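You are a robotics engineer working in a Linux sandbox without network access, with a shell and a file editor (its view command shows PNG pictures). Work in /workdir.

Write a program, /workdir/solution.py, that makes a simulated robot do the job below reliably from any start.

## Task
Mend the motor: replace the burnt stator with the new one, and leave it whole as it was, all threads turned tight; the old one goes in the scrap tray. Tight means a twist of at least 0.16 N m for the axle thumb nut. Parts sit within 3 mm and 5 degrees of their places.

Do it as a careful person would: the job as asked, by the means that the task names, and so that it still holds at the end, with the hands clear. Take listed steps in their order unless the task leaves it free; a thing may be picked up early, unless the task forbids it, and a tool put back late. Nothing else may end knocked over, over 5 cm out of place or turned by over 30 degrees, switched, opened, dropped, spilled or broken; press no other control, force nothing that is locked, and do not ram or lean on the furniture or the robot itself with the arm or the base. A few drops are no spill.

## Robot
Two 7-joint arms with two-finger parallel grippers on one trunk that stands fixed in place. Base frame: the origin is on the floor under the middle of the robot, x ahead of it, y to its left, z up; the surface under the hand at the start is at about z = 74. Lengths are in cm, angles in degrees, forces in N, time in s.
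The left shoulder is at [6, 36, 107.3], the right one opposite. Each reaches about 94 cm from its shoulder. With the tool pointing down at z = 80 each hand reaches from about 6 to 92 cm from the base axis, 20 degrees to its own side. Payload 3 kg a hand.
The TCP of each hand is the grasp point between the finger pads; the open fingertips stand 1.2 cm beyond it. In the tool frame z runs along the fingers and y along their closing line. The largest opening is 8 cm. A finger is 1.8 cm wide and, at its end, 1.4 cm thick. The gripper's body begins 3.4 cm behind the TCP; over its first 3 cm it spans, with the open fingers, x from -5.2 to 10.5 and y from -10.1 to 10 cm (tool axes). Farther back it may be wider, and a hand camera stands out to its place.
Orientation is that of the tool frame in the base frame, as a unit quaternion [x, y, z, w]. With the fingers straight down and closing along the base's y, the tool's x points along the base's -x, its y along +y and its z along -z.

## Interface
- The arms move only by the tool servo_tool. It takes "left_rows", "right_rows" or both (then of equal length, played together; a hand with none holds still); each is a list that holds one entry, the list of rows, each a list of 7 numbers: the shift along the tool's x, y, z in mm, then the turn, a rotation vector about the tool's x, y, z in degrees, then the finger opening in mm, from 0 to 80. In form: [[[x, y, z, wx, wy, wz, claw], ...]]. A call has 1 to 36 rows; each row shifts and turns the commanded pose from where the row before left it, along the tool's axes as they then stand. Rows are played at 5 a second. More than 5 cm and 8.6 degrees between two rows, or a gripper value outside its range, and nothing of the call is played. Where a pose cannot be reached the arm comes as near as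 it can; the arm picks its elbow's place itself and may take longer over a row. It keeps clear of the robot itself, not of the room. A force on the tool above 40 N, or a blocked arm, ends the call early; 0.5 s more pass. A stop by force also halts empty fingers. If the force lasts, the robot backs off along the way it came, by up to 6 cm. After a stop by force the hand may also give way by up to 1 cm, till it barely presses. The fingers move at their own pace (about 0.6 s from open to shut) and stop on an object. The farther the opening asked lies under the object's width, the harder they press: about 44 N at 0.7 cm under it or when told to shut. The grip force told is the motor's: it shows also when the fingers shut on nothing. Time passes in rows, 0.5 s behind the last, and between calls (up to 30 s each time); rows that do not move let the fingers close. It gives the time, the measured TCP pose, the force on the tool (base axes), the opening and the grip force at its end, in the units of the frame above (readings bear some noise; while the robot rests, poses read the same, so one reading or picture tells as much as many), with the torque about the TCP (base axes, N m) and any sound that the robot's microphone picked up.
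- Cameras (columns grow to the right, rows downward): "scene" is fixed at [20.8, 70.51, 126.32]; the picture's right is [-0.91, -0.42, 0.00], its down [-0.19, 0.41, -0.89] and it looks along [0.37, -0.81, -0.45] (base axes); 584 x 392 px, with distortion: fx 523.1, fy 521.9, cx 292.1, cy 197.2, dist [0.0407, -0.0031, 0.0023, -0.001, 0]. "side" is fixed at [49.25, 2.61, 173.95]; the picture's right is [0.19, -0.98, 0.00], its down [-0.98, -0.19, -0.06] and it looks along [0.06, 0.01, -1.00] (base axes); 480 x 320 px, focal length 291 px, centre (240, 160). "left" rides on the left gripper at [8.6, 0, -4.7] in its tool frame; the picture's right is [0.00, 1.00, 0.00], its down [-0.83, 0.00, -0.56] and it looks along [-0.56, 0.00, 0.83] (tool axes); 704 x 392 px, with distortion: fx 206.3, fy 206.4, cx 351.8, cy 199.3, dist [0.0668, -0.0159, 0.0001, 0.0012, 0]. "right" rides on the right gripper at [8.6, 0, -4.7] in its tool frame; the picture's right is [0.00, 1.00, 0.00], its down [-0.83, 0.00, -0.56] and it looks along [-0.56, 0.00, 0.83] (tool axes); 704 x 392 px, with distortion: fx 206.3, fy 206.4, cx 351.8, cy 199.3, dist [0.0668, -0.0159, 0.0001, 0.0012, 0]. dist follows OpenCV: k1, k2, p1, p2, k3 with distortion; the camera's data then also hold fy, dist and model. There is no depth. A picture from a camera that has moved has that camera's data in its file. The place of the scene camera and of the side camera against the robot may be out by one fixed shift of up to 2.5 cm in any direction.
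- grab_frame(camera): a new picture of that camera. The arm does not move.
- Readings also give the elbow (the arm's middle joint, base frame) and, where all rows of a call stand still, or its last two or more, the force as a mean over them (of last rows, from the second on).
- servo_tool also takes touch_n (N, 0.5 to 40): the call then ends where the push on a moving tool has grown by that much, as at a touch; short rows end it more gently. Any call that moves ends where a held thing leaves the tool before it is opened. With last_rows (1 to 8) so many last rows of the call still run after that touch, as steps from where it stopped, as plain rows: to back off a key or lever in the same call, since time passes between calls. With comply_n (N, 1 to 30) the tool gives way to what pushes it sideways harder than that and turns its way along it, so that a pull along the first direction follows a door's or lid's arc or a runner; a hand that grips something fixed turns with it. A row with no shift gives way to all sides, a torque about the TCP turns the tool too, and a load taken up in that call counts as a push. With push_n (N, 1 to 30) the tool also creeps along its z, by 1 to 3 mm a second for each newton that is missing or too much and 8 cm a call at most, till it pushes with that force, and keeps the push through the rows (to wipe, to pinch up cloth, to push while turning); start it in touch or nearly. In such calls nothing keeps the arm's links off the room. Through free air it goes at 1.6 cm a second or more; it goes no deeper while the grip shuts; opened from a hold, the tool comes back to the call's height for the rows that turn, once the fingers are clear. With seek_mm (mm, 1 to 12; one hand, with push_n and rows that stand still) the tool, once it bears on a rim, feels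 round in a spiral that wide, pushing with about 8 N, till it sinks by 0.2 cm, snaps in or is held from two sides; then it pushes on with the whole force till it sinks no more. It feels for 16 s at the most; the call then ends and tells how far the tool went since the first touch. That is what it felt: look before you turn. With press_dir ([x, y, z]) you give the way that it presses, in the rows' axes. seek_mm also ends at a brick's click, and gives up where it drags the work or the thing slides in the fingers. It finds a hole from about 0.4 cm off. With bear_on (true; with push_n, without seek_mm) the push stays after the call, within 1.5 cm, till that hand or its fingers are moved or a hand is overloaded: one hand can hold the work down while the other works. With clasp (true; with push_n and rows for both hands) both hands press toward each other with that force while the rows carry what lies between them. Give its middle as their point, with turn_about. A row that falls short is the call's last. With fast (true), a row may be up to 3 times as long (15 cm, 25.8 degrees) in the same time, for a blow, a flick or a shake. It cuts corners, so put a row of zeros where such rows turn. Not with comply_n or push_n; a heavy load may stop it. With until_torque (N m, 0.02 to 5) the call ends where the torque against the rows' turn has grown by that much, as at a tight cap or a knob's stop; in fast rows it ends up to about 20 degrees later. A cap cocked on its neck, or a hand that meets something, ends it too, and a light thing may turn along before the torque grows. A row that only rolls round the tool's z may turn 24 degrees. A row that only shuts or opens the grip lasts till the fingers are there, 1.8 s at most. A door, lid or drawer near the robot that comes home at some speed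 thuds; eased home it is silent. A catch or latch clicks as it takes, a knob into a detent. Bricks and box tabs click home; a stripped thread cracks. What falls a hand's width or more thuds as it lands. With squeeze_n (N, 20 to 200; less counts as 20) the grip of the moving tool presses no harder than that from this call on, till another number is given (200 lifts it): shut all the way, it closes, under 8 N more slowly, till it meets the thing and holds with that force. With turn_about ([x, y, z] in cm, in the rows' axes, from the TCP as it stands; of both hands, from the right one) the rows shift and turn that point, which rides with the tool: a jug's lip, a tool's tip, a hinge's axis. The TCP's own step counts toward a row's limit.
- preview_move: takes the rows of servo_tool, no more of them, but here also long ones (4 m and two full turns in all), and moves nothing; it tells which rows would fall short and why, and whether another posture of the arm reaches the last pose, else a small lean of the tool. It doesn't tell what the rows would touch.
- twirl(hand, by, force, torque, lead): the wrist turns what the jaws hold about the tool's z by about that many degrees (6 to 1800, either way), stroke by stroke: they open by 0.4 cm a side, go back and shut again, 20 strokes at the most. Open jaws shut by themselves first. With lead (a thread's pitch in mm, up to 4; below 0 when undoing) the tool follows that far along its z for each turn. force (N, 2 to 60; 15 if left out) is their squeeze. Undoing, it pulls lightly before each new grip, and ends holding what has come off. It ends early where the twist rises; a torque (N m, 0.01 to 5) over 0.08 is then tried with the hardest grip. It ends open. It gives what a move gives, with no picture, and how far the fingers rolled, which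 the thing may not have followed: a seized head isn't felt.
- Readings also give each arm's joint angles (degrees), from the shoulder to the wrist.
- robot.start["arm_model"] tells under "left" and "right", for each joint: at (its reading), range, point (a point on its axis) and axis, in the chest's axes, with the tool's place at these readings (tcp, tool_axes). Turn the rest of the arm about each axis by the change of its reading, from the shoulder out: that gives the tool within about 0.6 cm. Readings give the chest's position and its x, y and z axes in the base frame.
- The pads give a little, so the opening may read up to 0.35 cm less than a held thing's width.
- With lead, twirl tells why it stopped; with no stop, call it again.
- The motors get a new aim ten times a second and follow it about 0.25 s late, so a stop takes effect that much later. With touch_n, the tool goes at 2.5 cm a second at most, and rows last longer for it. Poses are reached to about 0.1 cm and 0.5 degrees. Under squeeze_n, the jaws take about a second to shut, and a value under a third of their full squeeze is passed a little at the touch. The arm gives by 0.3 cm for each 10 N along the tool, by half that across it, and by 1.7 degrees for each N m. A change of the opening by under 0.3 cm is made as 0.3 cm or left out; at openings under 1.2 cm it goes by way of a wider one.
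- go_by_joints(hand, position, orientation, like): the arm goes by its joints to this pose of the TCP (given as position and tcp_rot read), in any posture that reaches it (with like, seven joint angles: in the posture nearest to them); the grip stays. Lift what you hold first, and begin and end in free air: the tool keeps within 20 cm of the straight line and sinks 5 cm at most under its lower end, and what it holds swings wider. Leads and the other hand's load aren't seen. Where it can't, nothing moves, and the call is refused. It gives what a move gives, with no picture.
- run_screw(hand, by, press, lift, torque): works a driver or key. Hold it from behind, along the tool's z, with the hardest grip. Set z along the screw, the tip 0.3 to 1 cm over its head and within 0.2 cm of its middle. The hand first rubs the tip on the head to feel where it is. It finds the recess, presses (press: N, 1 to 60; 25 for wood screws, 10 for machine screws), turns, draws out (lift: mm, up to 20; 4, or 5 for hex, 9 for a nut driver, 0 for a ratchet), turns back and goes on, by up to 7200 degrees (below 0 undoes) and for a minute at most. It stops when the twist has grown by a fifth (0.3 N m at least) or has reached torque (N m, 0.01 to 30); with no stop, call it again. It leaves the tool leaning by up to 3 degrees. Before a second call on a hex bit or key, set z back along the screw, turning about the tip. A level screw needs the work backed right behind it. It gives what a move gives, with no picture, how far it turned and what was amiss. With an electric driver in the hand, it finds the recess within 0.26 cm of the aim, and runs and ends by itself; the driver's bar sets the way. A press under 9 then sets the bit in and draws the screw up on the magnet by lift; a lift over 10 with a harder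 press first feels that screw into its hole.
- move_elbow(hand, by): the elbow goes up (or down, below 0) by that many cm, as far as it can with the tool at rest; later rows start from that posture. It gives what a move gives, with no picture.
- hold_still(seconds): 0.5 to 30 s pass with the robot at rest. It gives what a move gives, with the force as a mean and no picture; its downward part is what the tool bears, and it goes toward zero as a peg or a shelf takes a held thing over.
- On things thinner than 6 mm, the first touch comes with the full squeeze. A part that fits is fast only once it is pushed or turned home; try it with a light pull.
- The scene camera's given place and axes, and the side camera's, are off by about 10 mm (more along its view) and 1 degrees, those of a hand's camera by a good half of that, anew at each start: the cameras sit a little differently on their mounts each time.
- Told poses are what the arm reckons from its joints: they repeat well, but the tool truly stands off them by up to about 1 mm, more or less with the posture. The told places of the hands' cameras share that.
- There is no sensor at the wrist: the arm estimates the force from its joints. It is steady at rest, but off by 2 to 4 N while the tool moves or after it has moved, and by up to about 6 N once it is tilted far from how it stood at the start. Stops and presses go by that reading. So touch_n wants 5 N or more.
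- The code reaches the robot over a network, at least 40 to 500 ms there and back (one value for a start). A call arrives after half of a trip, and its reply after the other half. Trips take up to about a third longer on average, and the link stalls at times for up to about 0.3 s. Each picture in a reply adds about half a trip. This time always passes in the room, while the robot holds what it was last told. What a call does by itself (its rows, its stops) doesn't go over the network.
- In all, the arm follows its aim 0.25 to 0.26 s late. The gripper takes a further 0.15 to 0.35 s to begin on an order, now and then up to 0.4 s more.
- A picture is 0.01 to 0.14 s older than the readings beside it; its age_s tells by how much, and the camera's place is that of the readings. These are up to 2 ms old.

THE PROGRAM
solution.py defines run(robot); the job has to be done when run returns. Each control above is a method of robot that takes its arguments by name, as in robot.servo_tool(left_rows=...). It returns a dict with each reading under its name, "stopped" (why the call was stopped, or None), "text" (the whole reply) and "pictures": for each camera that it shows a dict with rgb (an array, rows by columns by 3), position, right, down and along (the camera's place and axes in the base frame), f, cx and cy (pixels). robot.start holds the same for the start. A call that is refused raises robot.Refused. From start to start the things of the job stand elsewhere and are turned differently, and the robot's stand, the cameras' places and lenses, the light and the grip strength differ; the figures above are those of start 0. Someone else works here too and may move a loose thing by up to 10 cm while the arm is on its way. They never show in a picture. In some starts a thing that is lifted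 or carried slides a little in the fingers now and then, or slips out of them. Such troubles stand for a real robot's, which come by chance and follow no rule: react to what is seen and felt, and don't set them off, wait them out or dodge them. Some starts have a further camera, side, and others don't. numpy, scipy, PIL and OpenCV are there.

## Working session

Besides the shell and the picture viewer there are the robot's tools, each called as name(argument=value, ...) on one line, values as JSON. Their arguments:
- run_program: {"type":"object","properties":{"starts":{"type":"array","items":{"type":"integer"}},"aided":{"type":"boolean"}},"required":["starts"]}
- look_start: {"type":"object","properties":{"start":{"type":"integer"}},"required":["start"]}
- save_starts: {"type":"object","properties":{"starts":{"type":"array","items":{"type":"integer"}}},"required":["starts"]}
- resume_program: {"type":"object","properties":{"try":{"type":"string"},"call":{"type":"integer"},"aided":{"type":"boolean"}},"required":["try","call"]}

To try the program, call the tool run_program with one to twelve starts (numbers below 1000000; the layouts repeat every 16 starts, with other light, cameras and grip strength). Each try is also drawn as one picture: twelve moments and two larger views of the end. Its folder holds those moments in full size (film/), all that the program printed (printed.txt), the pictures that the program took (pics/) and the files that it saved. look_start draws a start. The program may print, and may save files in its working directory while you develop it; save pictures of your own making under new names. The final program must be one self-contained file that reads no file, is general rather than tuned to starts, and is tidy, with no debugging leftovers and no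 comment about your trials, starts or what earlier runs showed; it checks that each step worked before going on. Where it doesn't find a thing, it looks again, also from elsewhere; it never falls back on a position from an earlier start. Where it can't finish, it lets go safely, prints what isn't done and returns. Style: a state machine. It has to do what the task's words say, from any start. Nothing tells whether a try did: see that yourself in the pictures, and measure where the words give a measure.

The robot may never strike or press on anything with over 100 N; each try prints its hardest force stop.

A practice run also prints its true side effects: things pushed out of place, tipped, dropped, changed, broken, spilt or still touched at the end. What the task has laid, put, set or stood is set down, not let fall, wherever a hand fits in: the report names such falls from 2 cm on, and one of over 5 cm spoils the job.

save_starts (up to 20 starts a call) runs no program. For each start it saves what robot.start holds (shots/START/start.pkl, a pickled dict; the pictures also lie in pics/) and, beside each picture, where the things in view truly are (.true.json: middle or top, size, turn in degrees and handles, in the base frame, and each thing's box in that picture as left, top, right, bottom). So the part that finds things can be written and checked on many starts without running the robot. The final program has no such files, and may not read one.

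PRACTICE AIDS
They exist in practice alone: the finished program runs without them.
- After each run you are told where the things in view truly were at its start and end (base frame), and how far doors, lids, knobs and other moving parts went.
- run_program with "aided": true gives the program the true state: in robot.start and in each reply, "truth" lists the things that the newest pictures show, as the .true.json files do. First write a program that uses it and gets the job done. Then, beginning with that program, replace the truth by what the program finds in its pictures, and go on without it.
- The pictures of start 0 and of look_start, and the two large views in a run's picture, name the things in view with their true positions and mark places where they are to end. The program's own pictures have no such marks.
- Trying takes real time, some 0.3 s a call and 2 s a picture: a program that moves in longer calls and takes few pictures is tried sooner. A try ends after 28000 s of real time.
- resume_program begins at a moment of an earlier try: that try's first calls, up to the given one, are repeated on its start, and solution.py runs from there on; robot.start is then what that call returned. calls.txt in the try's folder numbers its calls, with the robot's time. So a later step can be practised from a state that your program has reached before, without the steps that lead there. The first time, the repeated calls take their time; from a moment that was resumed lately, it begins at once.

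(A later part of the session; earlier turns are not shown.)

View /workdir/tmp/side.png

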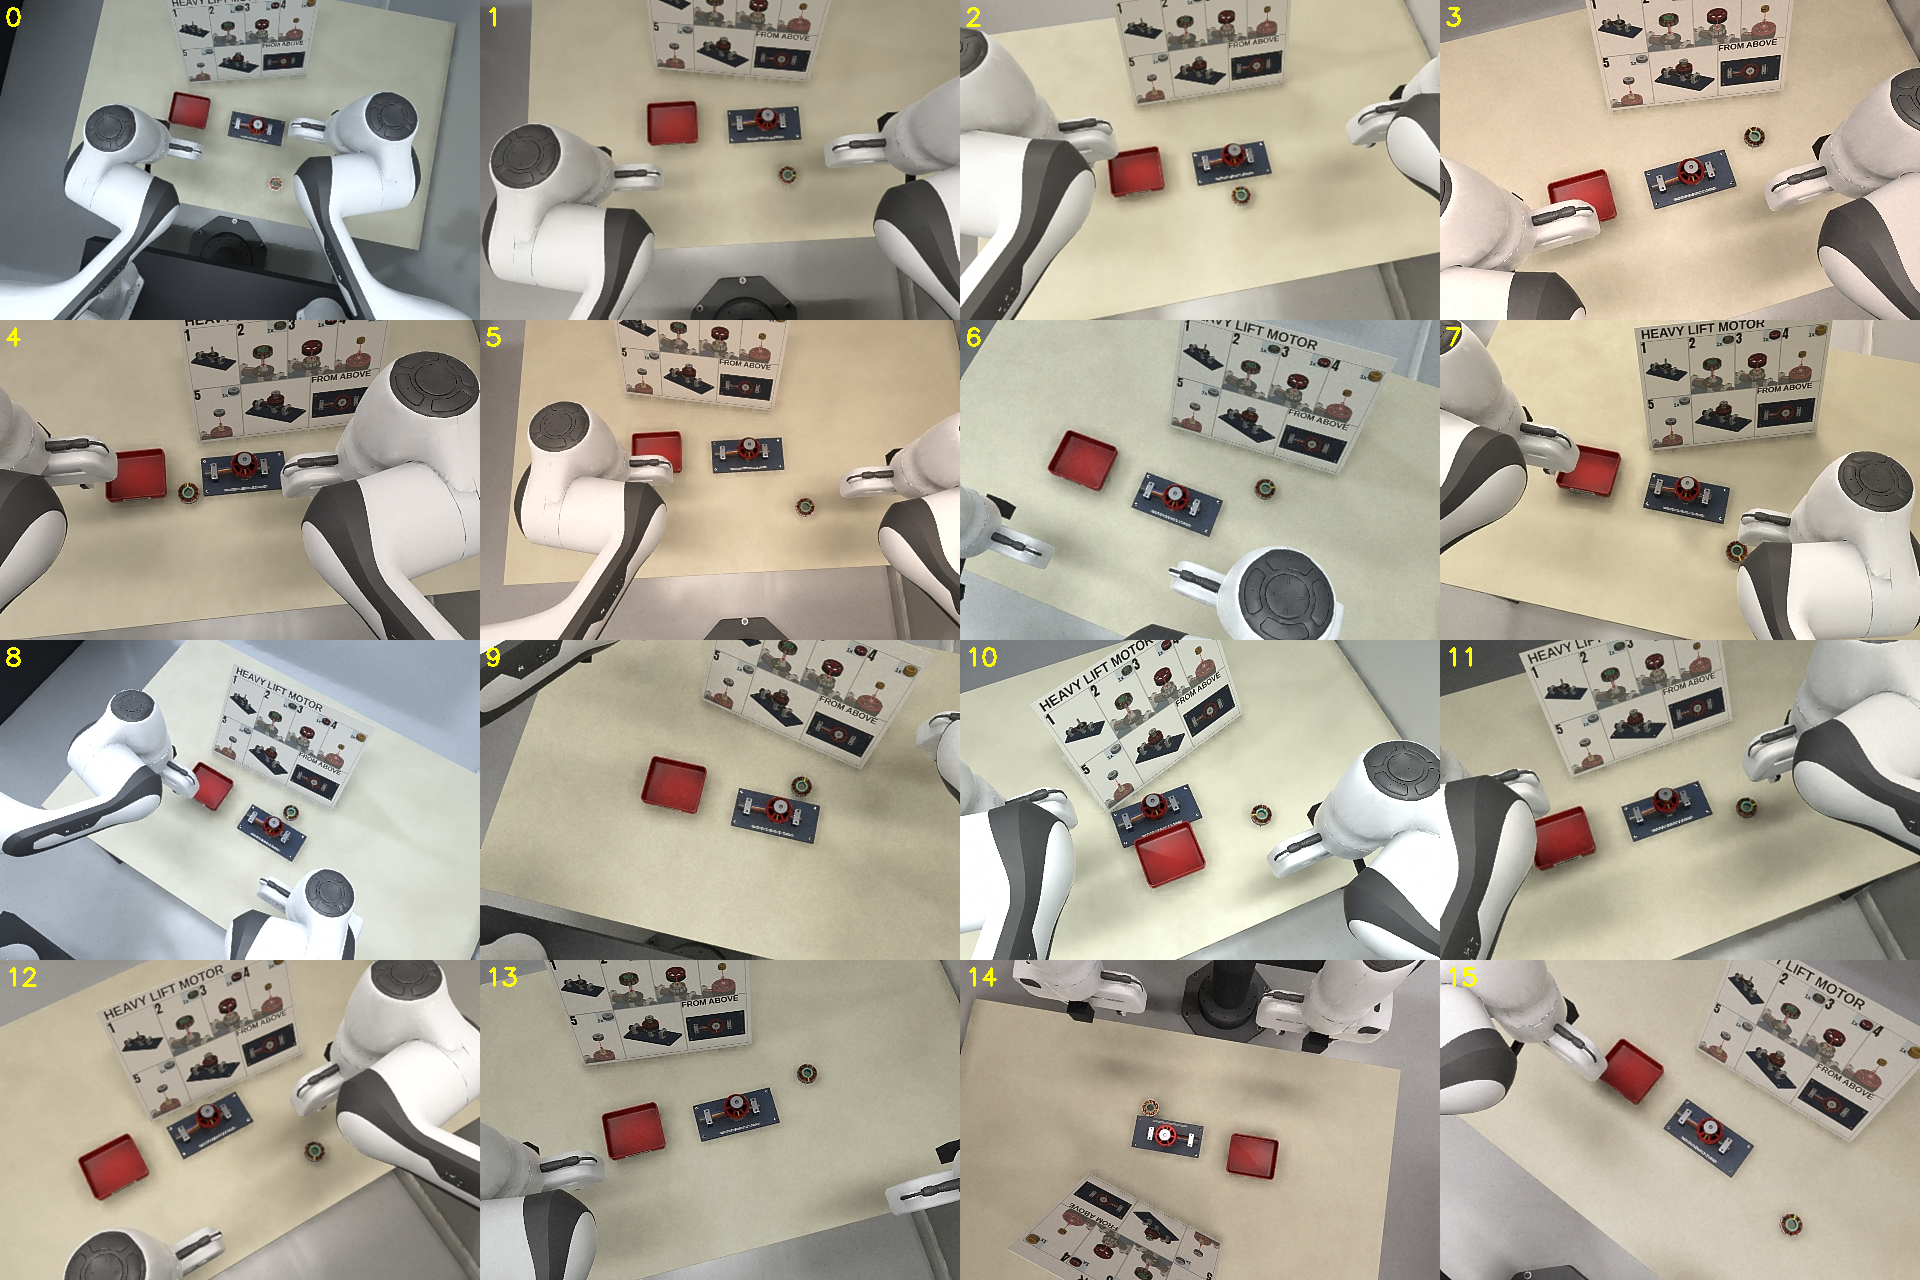

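View /workdir/tmp/scene.png

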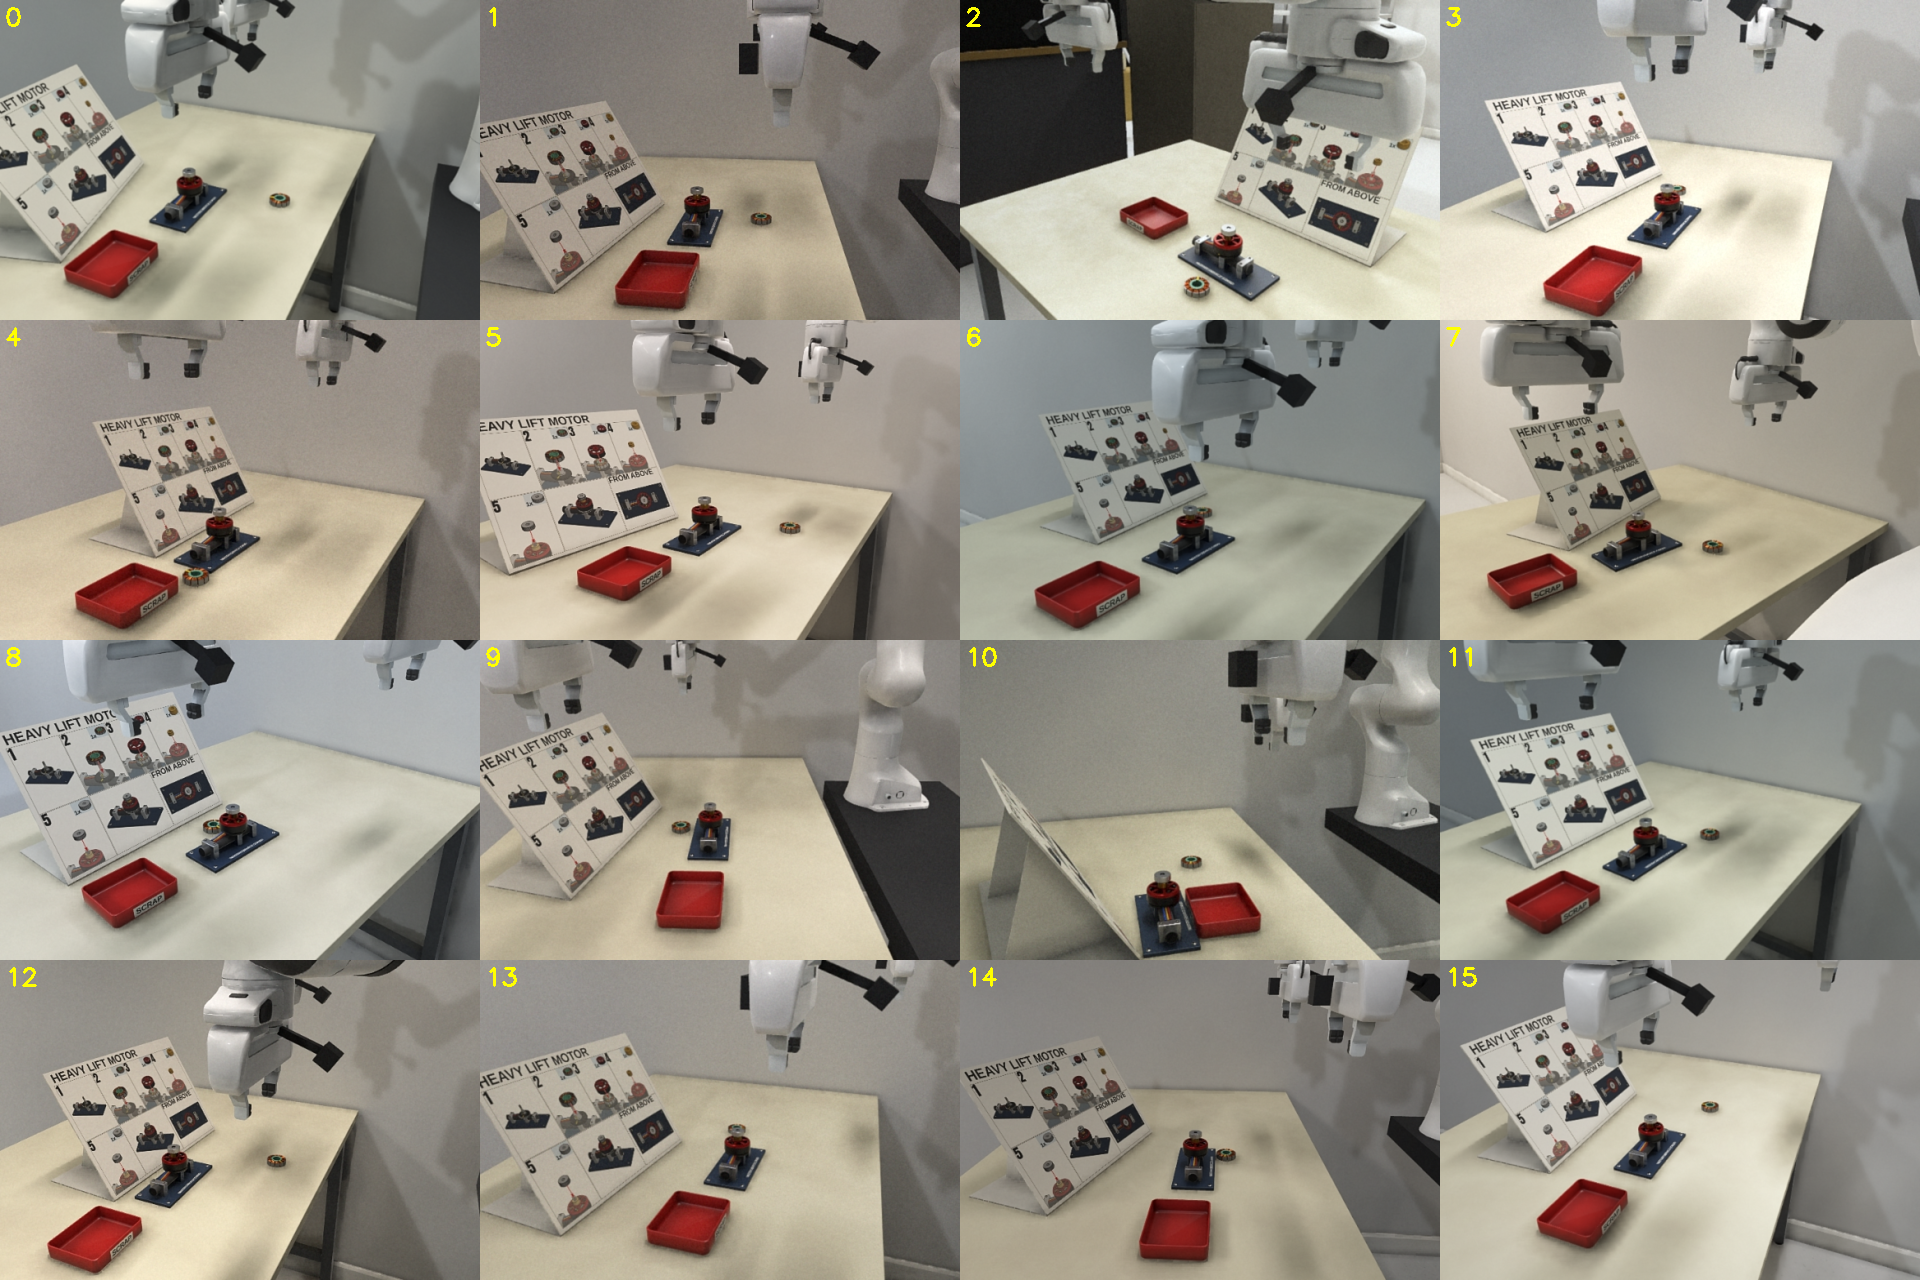

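```bash
cd /workdir; mkdir -p dev; cat > dev/lib0.py <<'EOF'
import numpy as np, cv2, pickle, time
from scipy.spatial.transform import Rotation as Rot
DOWN = Rot.from_quat([0,1,0,0])
def yawrot(yaw, pitch=0):
    return Rot.from_euler('z', yaw, degrees=True)*Rot.from_euler('y', pitch, degrees=True)*DOWN
class Arm:
    def __init__(s, robot, hand):
        s.r=robot; s.h=hand; s.last=robot.start; s.claw=s.last[hand+'_finger_gap']*10; s.n=0; s.log=[]
    @property
    def p(s): return np.array(s.last[s.h+'_position'])
    @property
    def R(s): return Rot.from_quat(s.last[s.h+'_tcp_rot'])
    def show(s, tag=''):
        l=s.last; h=s.h
        print(tag, 't',l['time'],'p',l[h+'_position'],'rv',np.round((s.R*DOWN.inv()).as_rotvec(degrees=True),2),'F',l[h+'_wrist_force'],'M',l[h+'_moment'],'gap',l[h+'_finger_gap'],'gf',l[h+'_grasp_force'],'J',l[h+'_joint angles'],'stop',l['stopped'], [x for x in l['text'].split('\n') if not x.startswith(('left_','right_','time','chest'))])
    def servo(s, rows, **k):
        s.last=s.r.servo_tool(**{s.h+'_rows':[[list(map(float,r)) for r in rows]]}, **k); s.claw=rows[-1][6]
        return s.last
    def move(s, p=None, R=None, claw=None, step=3.0, tail=1, **k):
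        p0,R0=s.p,s.R
        p=p0 if p is None else np.array(p,float); R=R0 if R is None else R
        claw=s.claw if claw is None else claw
        rv=(R0.inv()*R).as_rotvec()
        n=int(max(1,np.ceil(np.linalg.norm(p-p0)/step),np.ceil(np.degrees(np.linalg.norm(rv))/8)))
        rows=[]; Rc=R0
        for i in range(n):
            rows.append([*(Rc.inv().apply((p-p0)/n)*10),*np.degrees(rv/n),claw]); Rc=Rc*Rot.from_rotvec(rv/n)
        rows+= [[0,0,0,0,0,0,claw]]*tail
        for i in range(0,len(rows),36):
            s.servo(rows[i:i+36],**k)
            if s.last['stopped']: break
        return s.last
    def snap(s, name, cam=None):
        r=s.r.grab_frame(camera=cam or s.h)
        pic=r['pictures'][cam or s.h]
        pickle.dump(dict(pic=pic,p=s.p,q=s.R.as_quat(),gap=s.last[s.h+'_finger_gap'],truth=r.get('truth')),open(name+'.pkl','wb'))
        cv2.imwrite(name+'.png',pic['rgb'][:,:,::-1])
        return r
EOF
cat > dev/e1.py <<'EOF'
def run(robot):
    a=Arm(robot,'right')
    T={o['name']:o for o in robot.start['truth']['things']} if isinstance(robot.start['truth'],dict) else {o['name']:o for o in robot.start['truth']}
    print(robot.start['truth'])
    m=np.array(T['axle thumb nut']['centre']); st=np.array(T['new stator']['centre'])
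    r=a.move([m[0],m[1],100]); print(r.keys(), r['pictures'].keys()); print(r['text']); a.show()
    r=a.snap('a0'); print(r.keys()); print(r['text'])
    a.move([74,8,98],yawrot(0,-20)); a.show(); a.snap('leaf1')
    a.move([74,-6,98],yawrot(0,-20)); a.show(); a.snap('leaf2')
    a.move([70,-6,90],yawrot(0,-20)); a.show(); a.snap('leaf3')
    a.move([m[0],m[1],92],yawrot(0)); a.show(); a.snap('m1')
    a.move([m[0],m[1],86],yawrot(0)); a.show(); a.snap('m2')
    a.move([m[0],m[1],82.6],yawrot(0)); a.show(); a.snap('m3')
    a.move([m[0],m[1],86],yawrot(0)); 
    a.move([m[0],m[1],86],yawrot(90)); a.show(); a.snap('m4')
    a.move([m[0],m[1],86],yawrot(-90)); a.show(); a.snap('m5')
    a.move([st[0],st[1],90],yawrot(0)); a.show(); a.snap('s1')
    a.move([st[0],st[1],78],yawrot(0)); a.show(); a.snap('s2')
    a.move([st[0]+7,st[1],78],yawrot(0)); a.show(); a.snap('s3')
    a.move([st[0],st[1],78],yawrot(90)); a.show(); a.snap('s4')
    a.move([st[0],st[1],95],yawrot(0)); a.show()
EOF
cat dev/lib0.py dev/e1.py > solution.py
```

```text
(no output)
```

run_program(starts=[0], aided=true)

```text
start 0: the program ran to its end; ended at 43 s after 28 calls; force stops 0; side effects: none; picture: runs/002_start0/film.png
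truly, at the start (base frame, cm): new stator middle [47.9, -11.1, 74.7], turned 106.0 degrees; brass collar middle [65.5, -1.0, 81.5], turned -90.0 degrees; motor bell middle [65.5, -1.0, 79.9], turned -90.0 degrees; axle thumb nut middle [65.5, -1.0, 82.6], turned -90.0 degrees; burnt stator middle [65.5, -1.0, 79.5], turned -90.0 degrees; scrap tray top [67.0, 23.0, 74.4], turned -90.0 degrees; scrap tray middle [67.0, 23.0, 75.5], turned -90.0 degrees
truly, at the end (base frame, cm): new stator middle [47.9, -11.1, 74.7], turned 106.0 degrees; brass collar middle [65.5, -1.0, 81.5], turned -90.0 degrees; motor bell middle [65.5, -1.0, 79.9], turned -90.0 degrees; axle thumb nut middle [65.5, -1.0, 82.6], turned -90.0 degrees; burnt stator middle [65.5, -1.0, 79.5], turned -90.0 degrees; scrap tray top [67.0, 23.0, 74.4], turned -90.0 degrees; scrap tray middle [67.0, 23.0, 75.5], turned -90.0 degrees; leaflet middle [91.5, 8.4, 87.3], turned -74.0 degrees
None ["right joints allow a turn about the tool's z of: [110.0, -270.0]"]
 t 24.9 p [65.51, -1.07, 86.01] rv [-0.25 -0.   90.16] F [1.7, 0.0, 2.1] M [-0.24, 0.15, -0.04] gap 8.0 gf 0.0 J [-8.4, 52.8, 49.2, 90.9, -45.5, 57.9, -35.3] stop None ["right joints allow a turn about the tool's z of: [200.0, -180.0]"]
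 t 31.4 p [65.49, -1.04, 86.07] rv [  0.     0.13 -90.  ] F [-0.1, -1.0, 1.7] M [0.16, -0.27, -0.13] gap 8.0 gf 0.1 J [-18.2, 67.4, 68.0, 89.0, -65.4, 70.1, -208.1] stop None ["right joints allow a turn about the tool's z of: [360.0, 0.0]"]
 t 34.1 p [64.37, -1.62, 86.29] rv [ -0.13   0.13 -84.57] F [1.7, -0.5, 0.5] M [0.0, 0.23, -0.16] gap 8.0 gf 0.0 J [-24.6, 86.8, 87.0, 91.4, -86.8, 86.9, -208.8] stop None ['right hand out of reach, approached as far as the arm can: row 1 (row 1: joint 7 at its end (1 is at the shoulder); short by 0.4 cm and 2.0 degrees)', "right joints allow a turn about the tool's z of: [330.0, 0.0]"]
 t 36.8 p [64.4, -1.69, 86.29] rv [ -0.13   0.13 -84.49] F [0.9, 0.5, 1.2] M [-0.06, 0.23, -0.16] gap 8.0 gf 0.1 J [-24.7, 86.8, 86.9, 91.5, -86.8, 86.9, -208.9] stop None ['right hand out of reach, approached as far as the arm can: row 1 (row 1: joint 7 at its end (1 is at the shoulder); short by 1.9 cm and 8.0 degrees)', "right joints allow a turn about the tool's z of: [330.0, 0.0]"]
 t 38.7 p [64.4, -1.7, 86.29] rv [ -0.13   0.13 -84.57] F [1.0, 0.8, 1.2] M [-0.09, 0.23, -0.17] gap 8.0 gf 0.0 J [-24.7, 86.8, 86.9, 91.5, -86.8, 86.9, -208.9] stop None ['right hand out of reach, approached as far as the arm can: row 1 (row 1: joint 7 at its end (1 is at the shoulder); short by 1.4 cm and 8.0 degrees)', "right joints allow a turn about the tool's z of: [330.0, 0.0]"]
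 t 40.6 p [64.4, -1.7, 86.29] rv [ -0.13   0.13 -84.57] F [0.9, 0.5, 1.4] M [-0.05, 0.22, -0.17] gap 8.0 gf 0.2 J [-24.7, 86.8, 86.9, 91.5, -86.8, 86.9, -208.9] stop None ['right hand out of reach, approached as far as the arm can: row 1 (row 1: joint 7 at its end (1 is at the shoulder); short by 0.9 cm and 8.0 degrees)', "right joints allow a turn about the tool's z of: [330.0, 0.0]"]
 t 42.6 p [64.4, -1.69, 86.29] rv [ -0.13   0.13 -84.57] F [1.0, 0.7, 1.1] M [-0.08, 0.23, -0.17] gap 8.0 gf 0.0 J [-24.7, 86.8, 86.9, 91.5, -86.8, 86.9, -208.9] stop None ['right hand out of reach, approached as far as the arm can: row 1 (row 1: joint 7 at its end (1 is at the shoulder); short by 1.9 cm and 8.0 degrees)', "right joints allow a turn about the tool's z of: [330.0, 0.0]"]
```

```bash
cd /workdir; ls runs/002_start0 runs/002_start0/pics | head -80; cat runs/002_start0/printed.txt | cut -c1-400 | head -70; cat runs/002_start0/calls.txt | cut -c1-200| head
```

```text
runs/002_start0:
a0.pkl
a0.png
calls.txt
film
film.png
leaf1.pkl
leaf1.png
leaf2.pkl
leaf2.png
leaf3.pkl
leaf3.png
m1.pkl
m1.png
m2.pkl
m2.png
m3.pkl
m3.png
m4.pkl
m4.png
m5.pkl
m5.png
pics
printed.txt
s1.pkl
s1.png
s2.pkl
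s2.png
s3.pkl
s3.png
s4.pkl
s4.png
solution.py

runs/002_start0/pics:
000_left.json
000_left.png
000_right.json
000_right.png
000_scene.json
000_scene.png
000_side.json
000_side.png
002_right.json
002_right.png
005_right.json
005_right.png
007_right.json
007_right.png
010_right.json
010_right.png
012_right.json
012_right.png
014_right.json
014_right.png
017_right.json
017_right.png
021_right.json
021_right.png
024_right.json
024_right.png
026_right.json
026_right.png
029_right.json
029_right.png
031_right.json
031_right.png
033_right.json
033_right.png
[{'name': 'new stator', 'centre': [47.9, -11.1, 74.7], 'size': [4.6, 4.6, 1.4], 'yaw': 106.0, 'tilt': 0, 'foot_top_z': [74.0, 75.4]}, {'name': 'brass collar', 'centre': [65.5, -1.0, 81.5], 'size': [1.8, 1.8, 0.9], 'yaw': -90.0, 'tilt': 0, 'foot_top_z': [81.0, 81.9]}, {'name': 'motor bell', 'centre': [65.5, -1.0, 79.9], 'size': [5.8, 5.6, 2.3], 'yaw': -90.0, 'tilt': 0, 'foot_top_z': [78.7, 81.0]}, 
dict_keys(['stopped', 'text', 'time', 'left_position', 'left_tcp_rot', 'left_wrist_force', 'left_moment', 'left_finger_gap', 'left_grasp_force', 'left_joint angles', 'left_elbow', 'right_position', 'right_tcp_rot', 'right_wrist_force', 'right_moment', 'right_finger_gap', 'right_grasp_force', 'right_joint angles', 'right_elbow', "right joints allow a turn about the tool's z of", 'chest position', '
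time: 2.6
left_position: [51.43, 20.32, 107.66]
left_tcp_rot: [0.0, 1.0, 0.0, 0.0]
left_wrist_force: [0.4, -1.1, -0.3]
left_moment: [0.23, 0.09, -0.04]
left_finger_gap: 8.0
left_grasp_force: 0.0
left_joint angles: [12.4, -11.7, 6.4, 130.9, 1.5, 60.8, 17.9]
left_elbow: [7.4, 34.81, 139.89]
right_position: [65.5, -0.96, 100.03]
right_tcp_rot: [0.0, 1.0, 0.0, 0.0]
right_wrist_force: [0.4, -0.3, 1.6]
right_moment: [0.0, 0.1, -0.17]
right_finger_gap: 8.0
right_grasp_force: 0.0
right_joint angles: [23.6, 28.9, 8.5, 88.8, -4.5, 62.7, 33.1]
right_elbow: [26.0, -25.89, 130.99]
right joints allow a turn about the tool's z of: [90.0, -260.0]
chest position: [-0.01, 0.0, 107.29]
chest axes: [[1.0, 0.0001, 0.0], [-0.0001, 1.0, 0.0], [0.0, 0.0, 1.0]]
 t 2.6 p [65.5, -0.96, 100.03] rv [0. 0. 0.] F [0.4, -0.3, 1.6] M [0.0, 0.1, -0.17] gap 8.0 gf 0.0 J [23.6, 28.9, 8.5, 88.8, -4.5, 62.7, 33.1] stop None ["right joints allow a turn about the tool's z of: [90.0, -260.0]"]
dict_keys(['stopped', 'text', 'taken', 'truth', 'pictures'])
taken
 t 6.3 p [74.03, 7.98, 98.03] rv [  0.12 -19.81   0.  ] F [1.3, -0.9, 1.1] M [0.09, 0.06, -0.17] gap 8.0 gf 0.1 J [15.4, 50.0, 30.9, 66.8, -41.7, 56.4, 53.4] stop None ["right joints allow a turn about the tool's z of: [10.0, -270.0]"]
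 t 9.3 p [73.98, -6.05, 98.03] rv [  0.   -20.15   0.  ] F [1.5, -1.1, 1.5] M [0.03, 0.34, -0.07] gap 8.0 gf 0.1 J [-1.1, 35.3, 31.5, 92.2, -38.1, 43.4, 47.7] stop None ["right joints allow a turn about the tool's z of: [120.0, -270.0]"]
 t 11.8 p [69.97, -5.97, 89.93] rv [  0.   -20.15   0.  ] F [2.0, 0.0, 1.6] M [-0.09, 0.24, -0.16] gap 8.0 gf 0.1 J [0.0, 36.6, 28.4, 102.1, -46.1, 33.5, 57.4] stop None ["right joints allow a turn about the tool's z of: [120.0, -270.0]"]
 t 14.3 p [65.47, -0.94, 92.02] rv [-0.23  0.    0.11] F [1.1, 0.5, 0.4] M [-0.01, 0.09, 0.02] gap 8.0 gf 0.0 J [0.2, 40.6, 37.6, 91.3, -28.1, 58.0, 46.2] stop None ["right joints allow a turn about the tool's z of: [80.0, -270.0]"]
 t 16.8 p [65.58, -1.0, 86.03] rv [ 0.11  0.11 -0.23] F [1.4, -0.8, 2.8] M [-0.04, 0.06, -0.06] gap 8.0 gf 0.1 J [2.1, 45.5, 34.3, 91.8, -30.4, 52.3, 47.6] stop None ["right joints allow a turn about the tool's z of: [110.0, -270.0]"]
 t 19.1 p [65.46, -0.96, 82.53] rv [ 0.11  0.11 -0.23] F [1.3, -0.4, 1.6] M [-0.12, 0.08, -0.14] gap 8.0 gf 0.0 J [2.4, 49.2, 33.8, 91.5, -33.2, 49.7, 49.2] stop None ["right joints allow a turn about the tool's z of: [110.0, -270.0]"]
 t 24.9 p [65.51, -1.07, 86.01] rv [-0.25 -0.   90.16] F [1.7, 0.0, 2.1] M [-0.24, 0.15, -0.04] gap 8.0 gf 0.0 J [-8.4, 52.8, 49.2, 90.9, -45.5, 57.9, -35.3] stop None ["right joints allow a turn about the tool's z of: [200.0, -180.0]"]
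 t 31.4 p [65.49, -1.04, 86.07] rv [  0.     0.13 -90.  ] F [-0.1, -1.0, 1.7] M [0.16, -0.27, -0.13] gap 8.0 gf 0.1 J [-18.2, 67.4, 68.0, 89.0, -65.4, 70.1, -208.1] stop None ["right joints allow a turn about the tool's z of: [360.0, 0.0]"]
 t 34.1 p [64.37, -1.62, 86.29] rv [ -0.13   0.13 -84.57] F [1.7, -0.5, 0.5] M [0.0, 0.23, -0.16] gap 8.0 gf 0.0 J [-24.6, 86.8, 87.0, 91.4, -86.8, 86.9, -208.8] stop None ['right hand out of reach, approached as far as the arm can: row 1 (row 1: joint 7 at its end (1 is at the shoulder); short by 0.4 cm and 2.0 degrees)', "right joints allow a turn about the tool's z of: [330.0, 0.0]"]
 t 36.8 p [64.4, -1.69, 86.29] rv [ -0.13   0.13 -84.49] F [0.9, 0.5, 1.2] M [-0.06, 0.23, -0.16] gap 8.0 gf 0.1 J [-24.7, 86.8, 86.9, 91.5, -86.8, 86.9, -208.9] stop None ['right hand out of reach, approached as far as the arm can: row 1 (row 1: joint 7 at its end (1 is at the shoulder); short by 1.9 cm and 8.0 degrees)', "right joints allow a turn about the tool's z of: [330.0, 0.0]"]
 t 38.7 p [64.4, -1.7, 86.29] rv [ -0.13   0.13 -84.57] F [1.0, 0.8, 1.2] M [-0.09, 0.23, -0.17] gap 8.0 gf 0.0 J [-24.7, 86.8, 86.9, 91.5, -86.8, 86.9, -208.9] stop None ['right hand out of reach, approached as far as the arm can: row 1 (row 1: joint 7 at its end (1 is at the shoulder); short by 1.4 cm and 8.0 degrees)', "right joints allow a turn about the tool's z of: [330.0, 0.0]"]
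 t 40.6 p [64.4, -1.7, 86.29] rv [ -0.13   0.13 -84.57] F [0.9, 0.5, 1.4] M [-0.05, 0.22, -0.17] gap 8.0 gf 0.2 J [-24.7, 86.8, 86.9, 91.5, -86.8, 86.9, -208.9] stop None ['right hand out of reach, approached as far as the arm can: row 1 (row 1: joint 7 at its end (1 is at the shoulder); short by 0.9 cm and 8.0 degrees)', "right joints allow a turn about the tool's z of: [330.0, 0.0]"]
 t 42.6 p [64.4, -1.69, 86.29] rv [ -0.13   0.13 -84.57] F [1.0, 0.7, 1.1] M [-0.08, 0.23, -0.17] gap 8.0 gf 0.0 J [-24.7, 86.8, 86.9, 91.5, -86.8, 86.9, -208.9] stop None ['right hand out of reach, approached as far as the arm can: row 1 (row 1: joint 7 at its end (1 is at the shoulder); short by 1.9 cm and 8.0 degrees)', "right joints allow a turn about the tool's z of: [330.0, 0.0]"]
1 2.6 s servo_tool
2 3.0 s grab_frame
3 6.3 s servo_tool
4 6.8 s grab_frame
5 9.3 s servo_tool
6 9.8 s grab_frame
7 11.8 s servo_tool
8 12.3 s grab_frame
9 14.3 s servo_tool
10 14.8 s grab_frame
```

```bash
cd /workdir/runs/002_start0; python3 -c "
import cv2,numpy as np
f=lambda n:cv2.resize(cv2.rotate(cv2.imread(n+'.png'),cv2.ROTATE_180),None,fx=1.4,fy=1.4,interpolation=cv2.INTER_CUBIC)
cv2.imwrite('../../tmp/a.png',np.vstack([np.hstack([f('leaf1'),f('leaf2')]),np.hstack([f('leaf3'),f('a0')])]))
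f=lambda n:cv2.resize(cv2.imread(n+'.png'),None,fx=1.4,fy=1.4,interpolation=cv2.INTER_CUBIC)
cv2.imwrite('../../tmp/b.png',np.vstack([np.hstack([f('m1'),f('m2')]),np.hstack([f('m3'),f('m4')])]))
"
```

```text
(no output)
```

View /workdir/tmp/a.png

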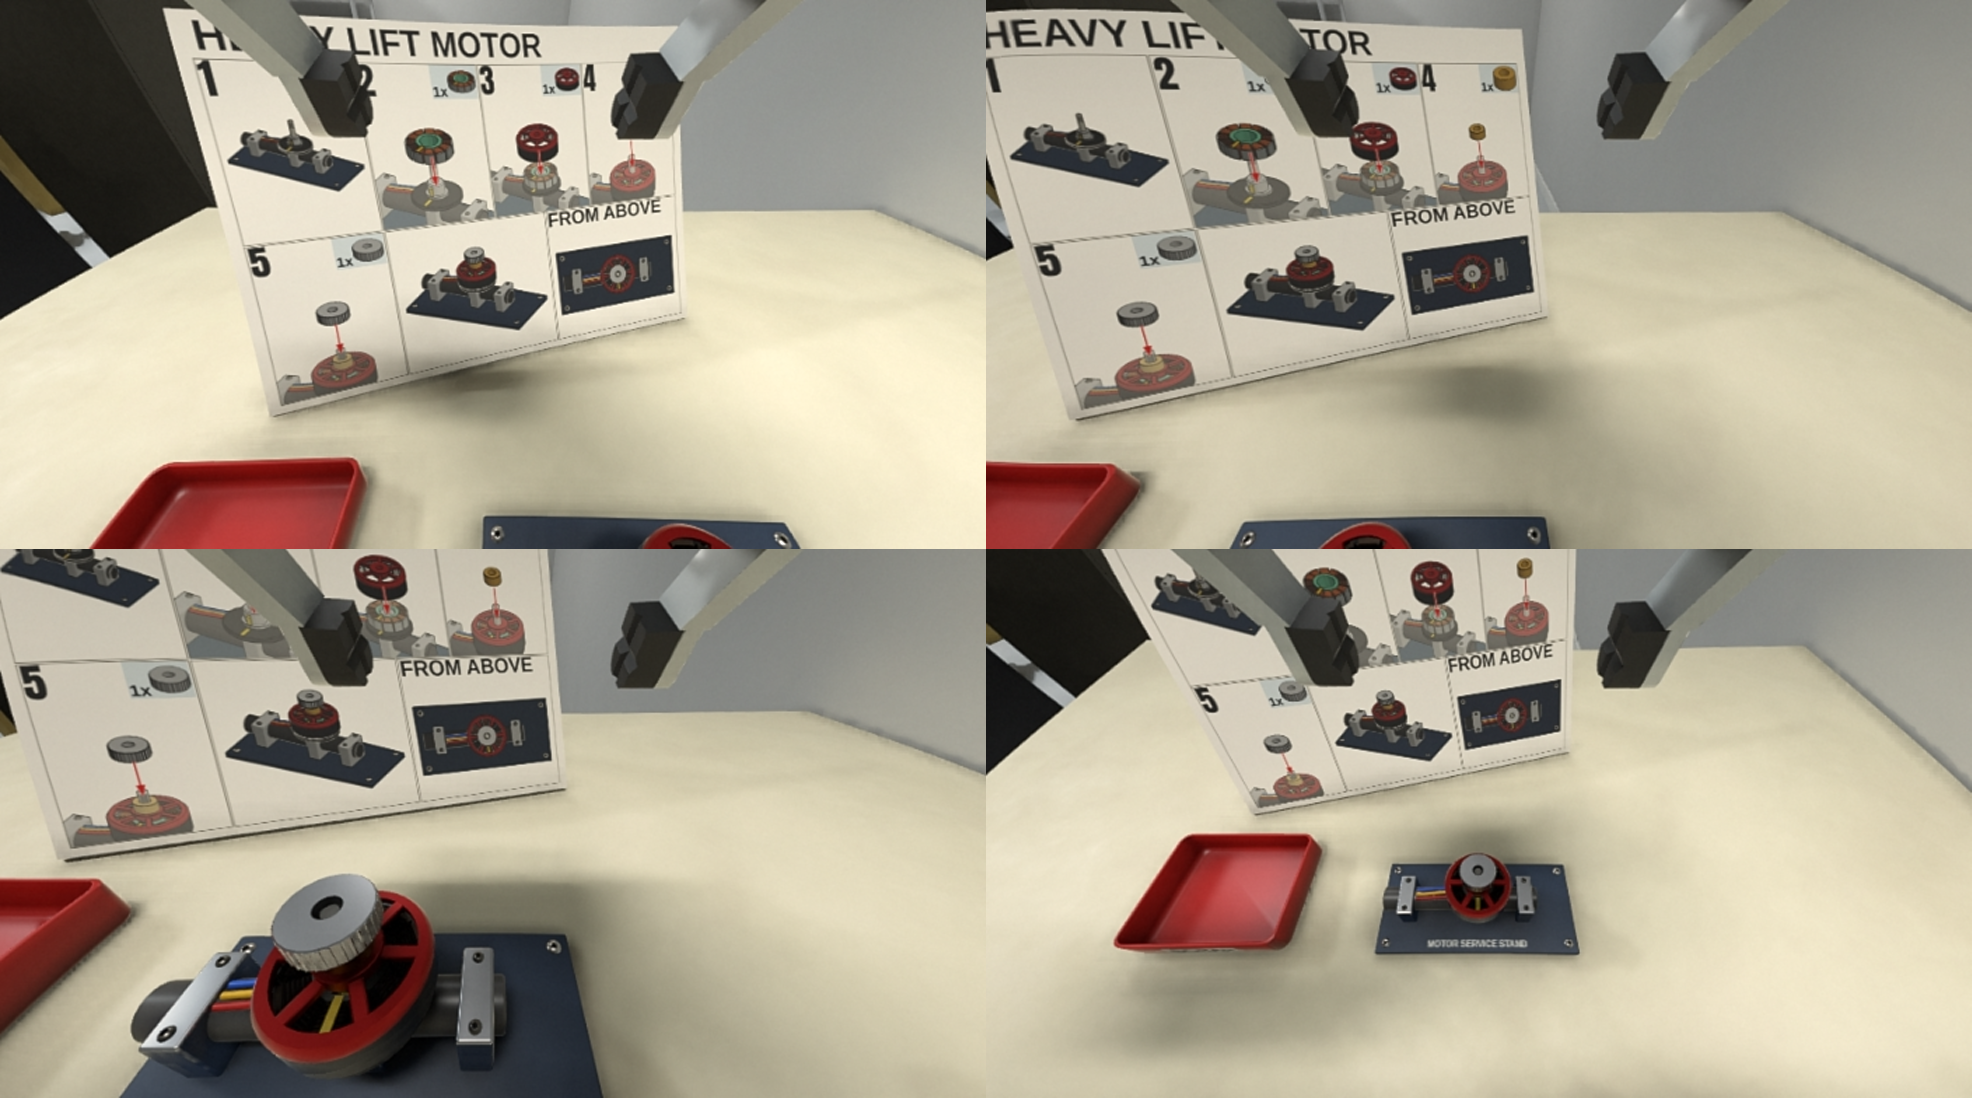

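View /workdir/tmp/b.png

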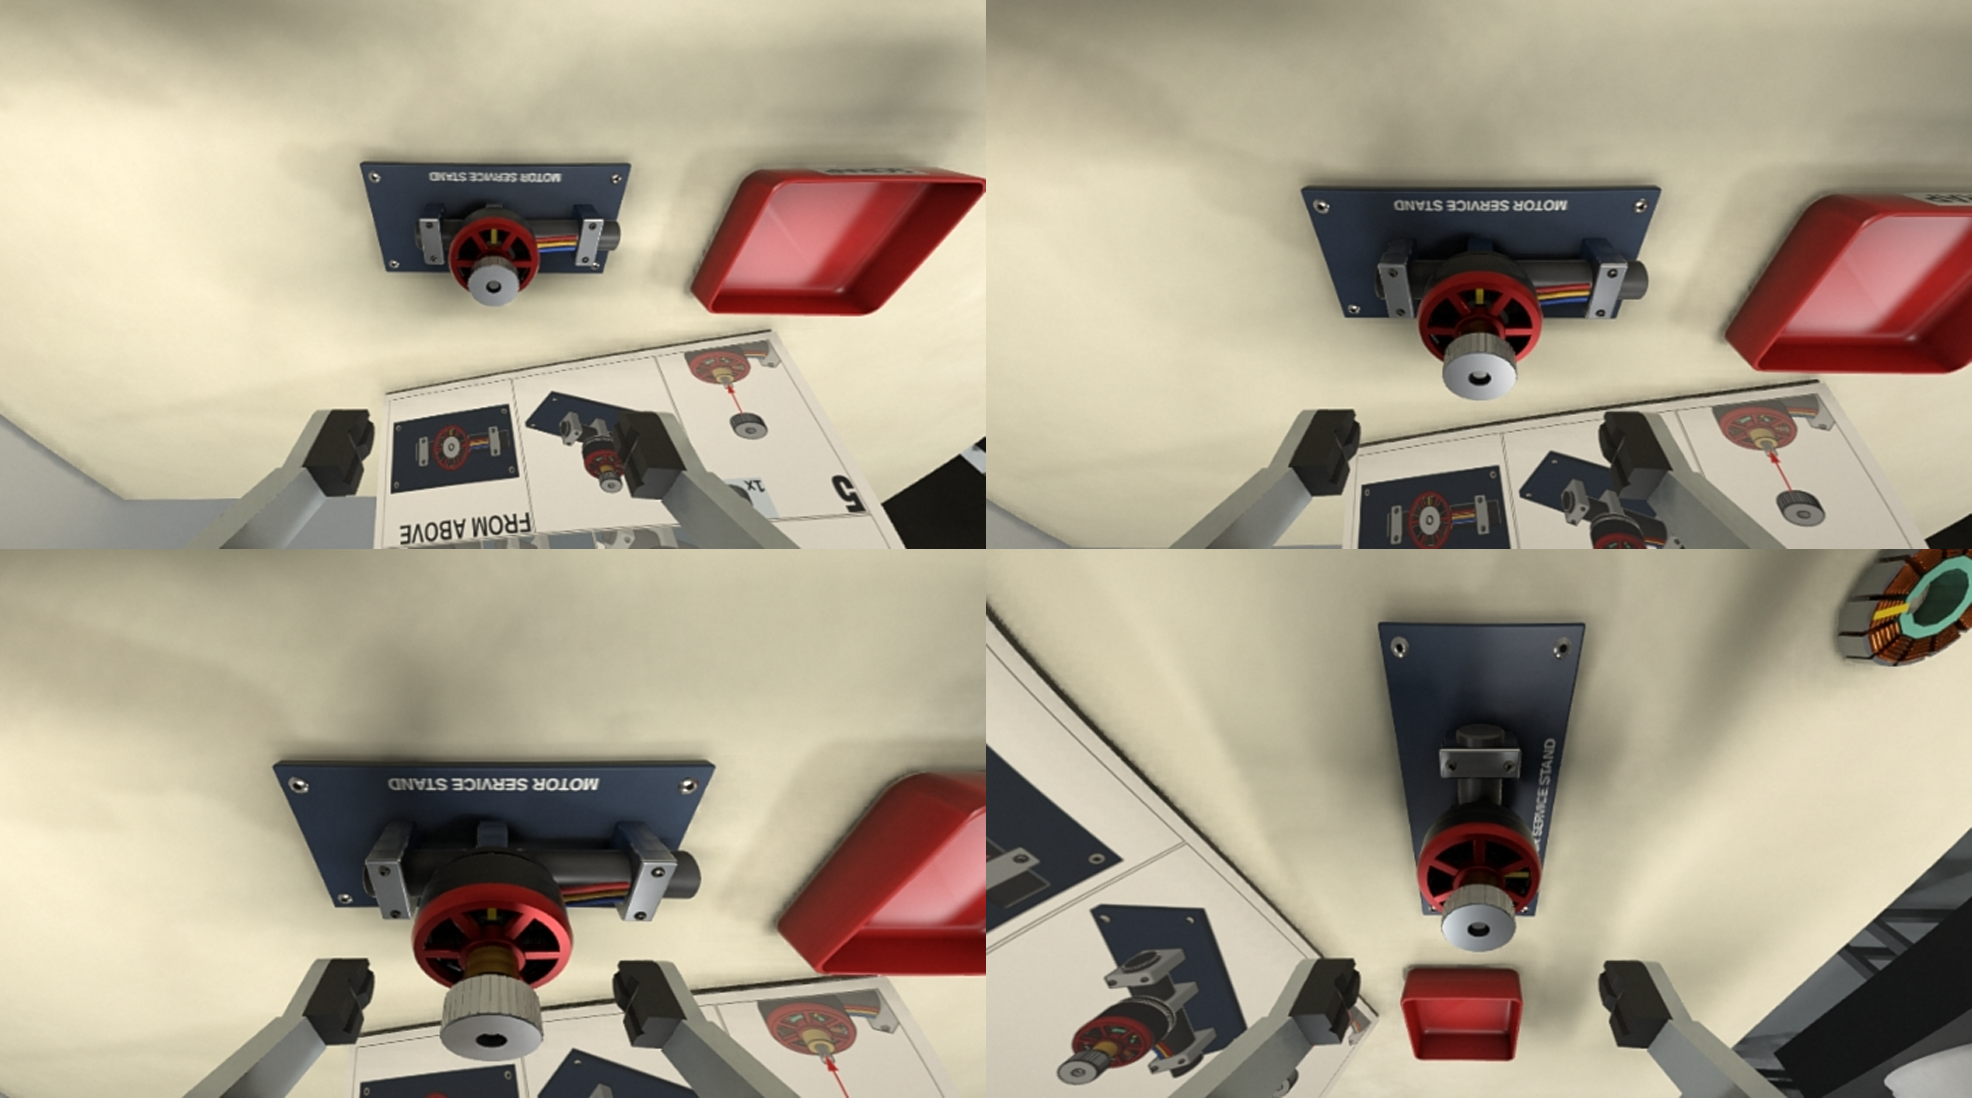

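```bash
cd /workdir/runs/002_start0; python3 -c "
import cv2,numpy as np
def c(n,x,y,w,h,k,rot=False):
    im=cv2.imread(n+'.png')
    if rot: im=cv2.rotate(im,cv2.ROTATE_180)
    return cv2.resize(im[y:y+h,x:x+w],None,fx=k,fy=k,interpolation=cv2.INTER_CUBIC)
cv2.imwrite('../../tmp/a.png',np.vstack([np.hstack([c('leaf2',10,60,160,110,5,True),c('leaf2',140,60,160,110,5,True)]),np.hstack([c('m3',200,252,160,110,5),c('m3',400,252,160,110,5)])]))
"
```

```text
(no output)
```

View /workdir/tmp/a.png

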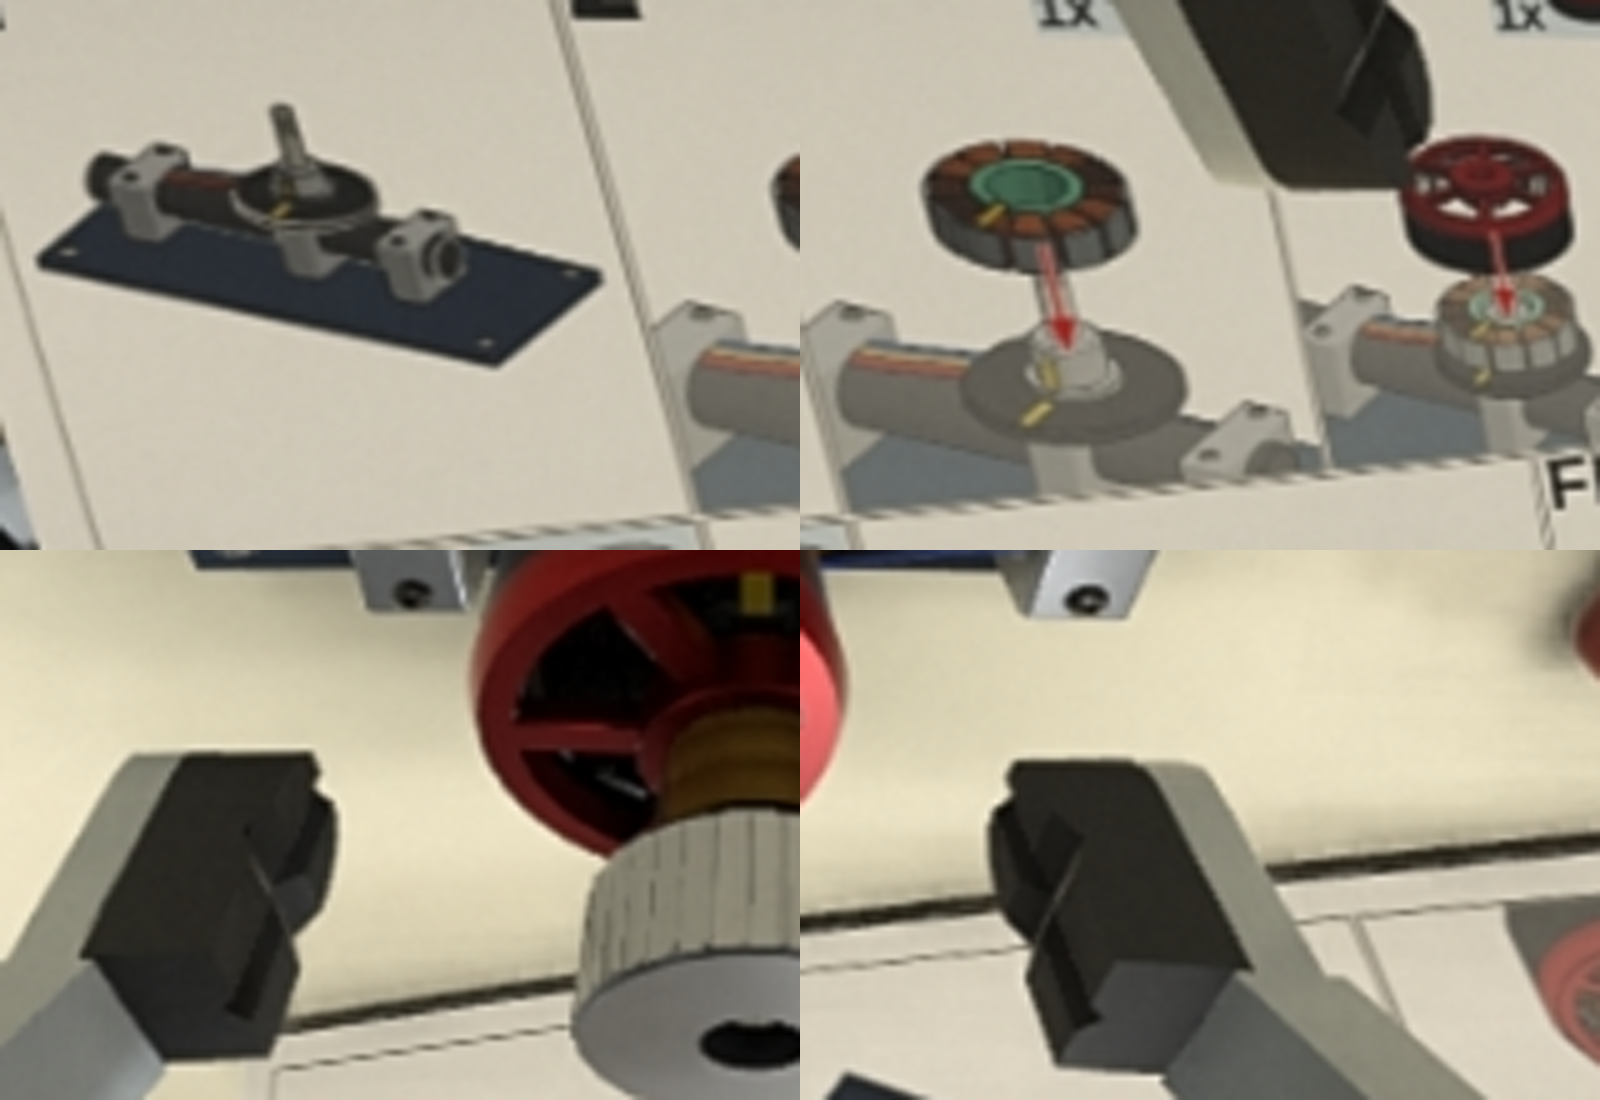

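```bash
cd /workdir; cat > dev/e2.py <<'EOF'
def truth(r):
    return {o['name']:o for o in r.get('truth',[])}
def pt(r):
    for o in r.get('truth',[]):
        if 'centre' in o and o['name'] not in('leaflet','scrap tray'): print('     ',o['name'],o['centre'],o['yaw'],o['tilt'],o['foot_top_z'])
def run(robot):
    a=Arm(robot,'right')
    T=truth(robot.start)
    m=np.array(T['axle thumb nut']['centre']); st=np.array(T['new stator']['centre'])
    x,y=m[:2]
    D=yawrot(0)
    # touch table
    a.move([55,-22,80],D,claw=30); a.show()
    a.move([55,-22,76],D,claw=30); a.show()
    a.move([55,-22,74],D,step=0.1,touch_n=5); a.show('touch')
    a.last=robot.hold_still(seconds=0.5); a.show('hold')
    a.move([55,-22,90],D,claw=45); a.show()
    a.move([x,y,90],D); a.show()
    a.move([x,y,83.2],D,step=1.5); a.show()
    a.move([x,y,83.2],D,step=1.5); a.show()
    a.move(claw=0,tail=5,squeeze_n=30); a.show('grip'); pt(a.snap('n0'))
    for i in range(8):
        a.last=robot.twirl(hand='right',by=-360,force=30,lead=-1.0); a.show('twirl'); pt(a.snap('n%d'%(i+1)))
        if a.last['right_grasp_force']>5: break
EOF
cat dev/lib0.py dev/e2.py > solution.py
```

```text
(no output)
```

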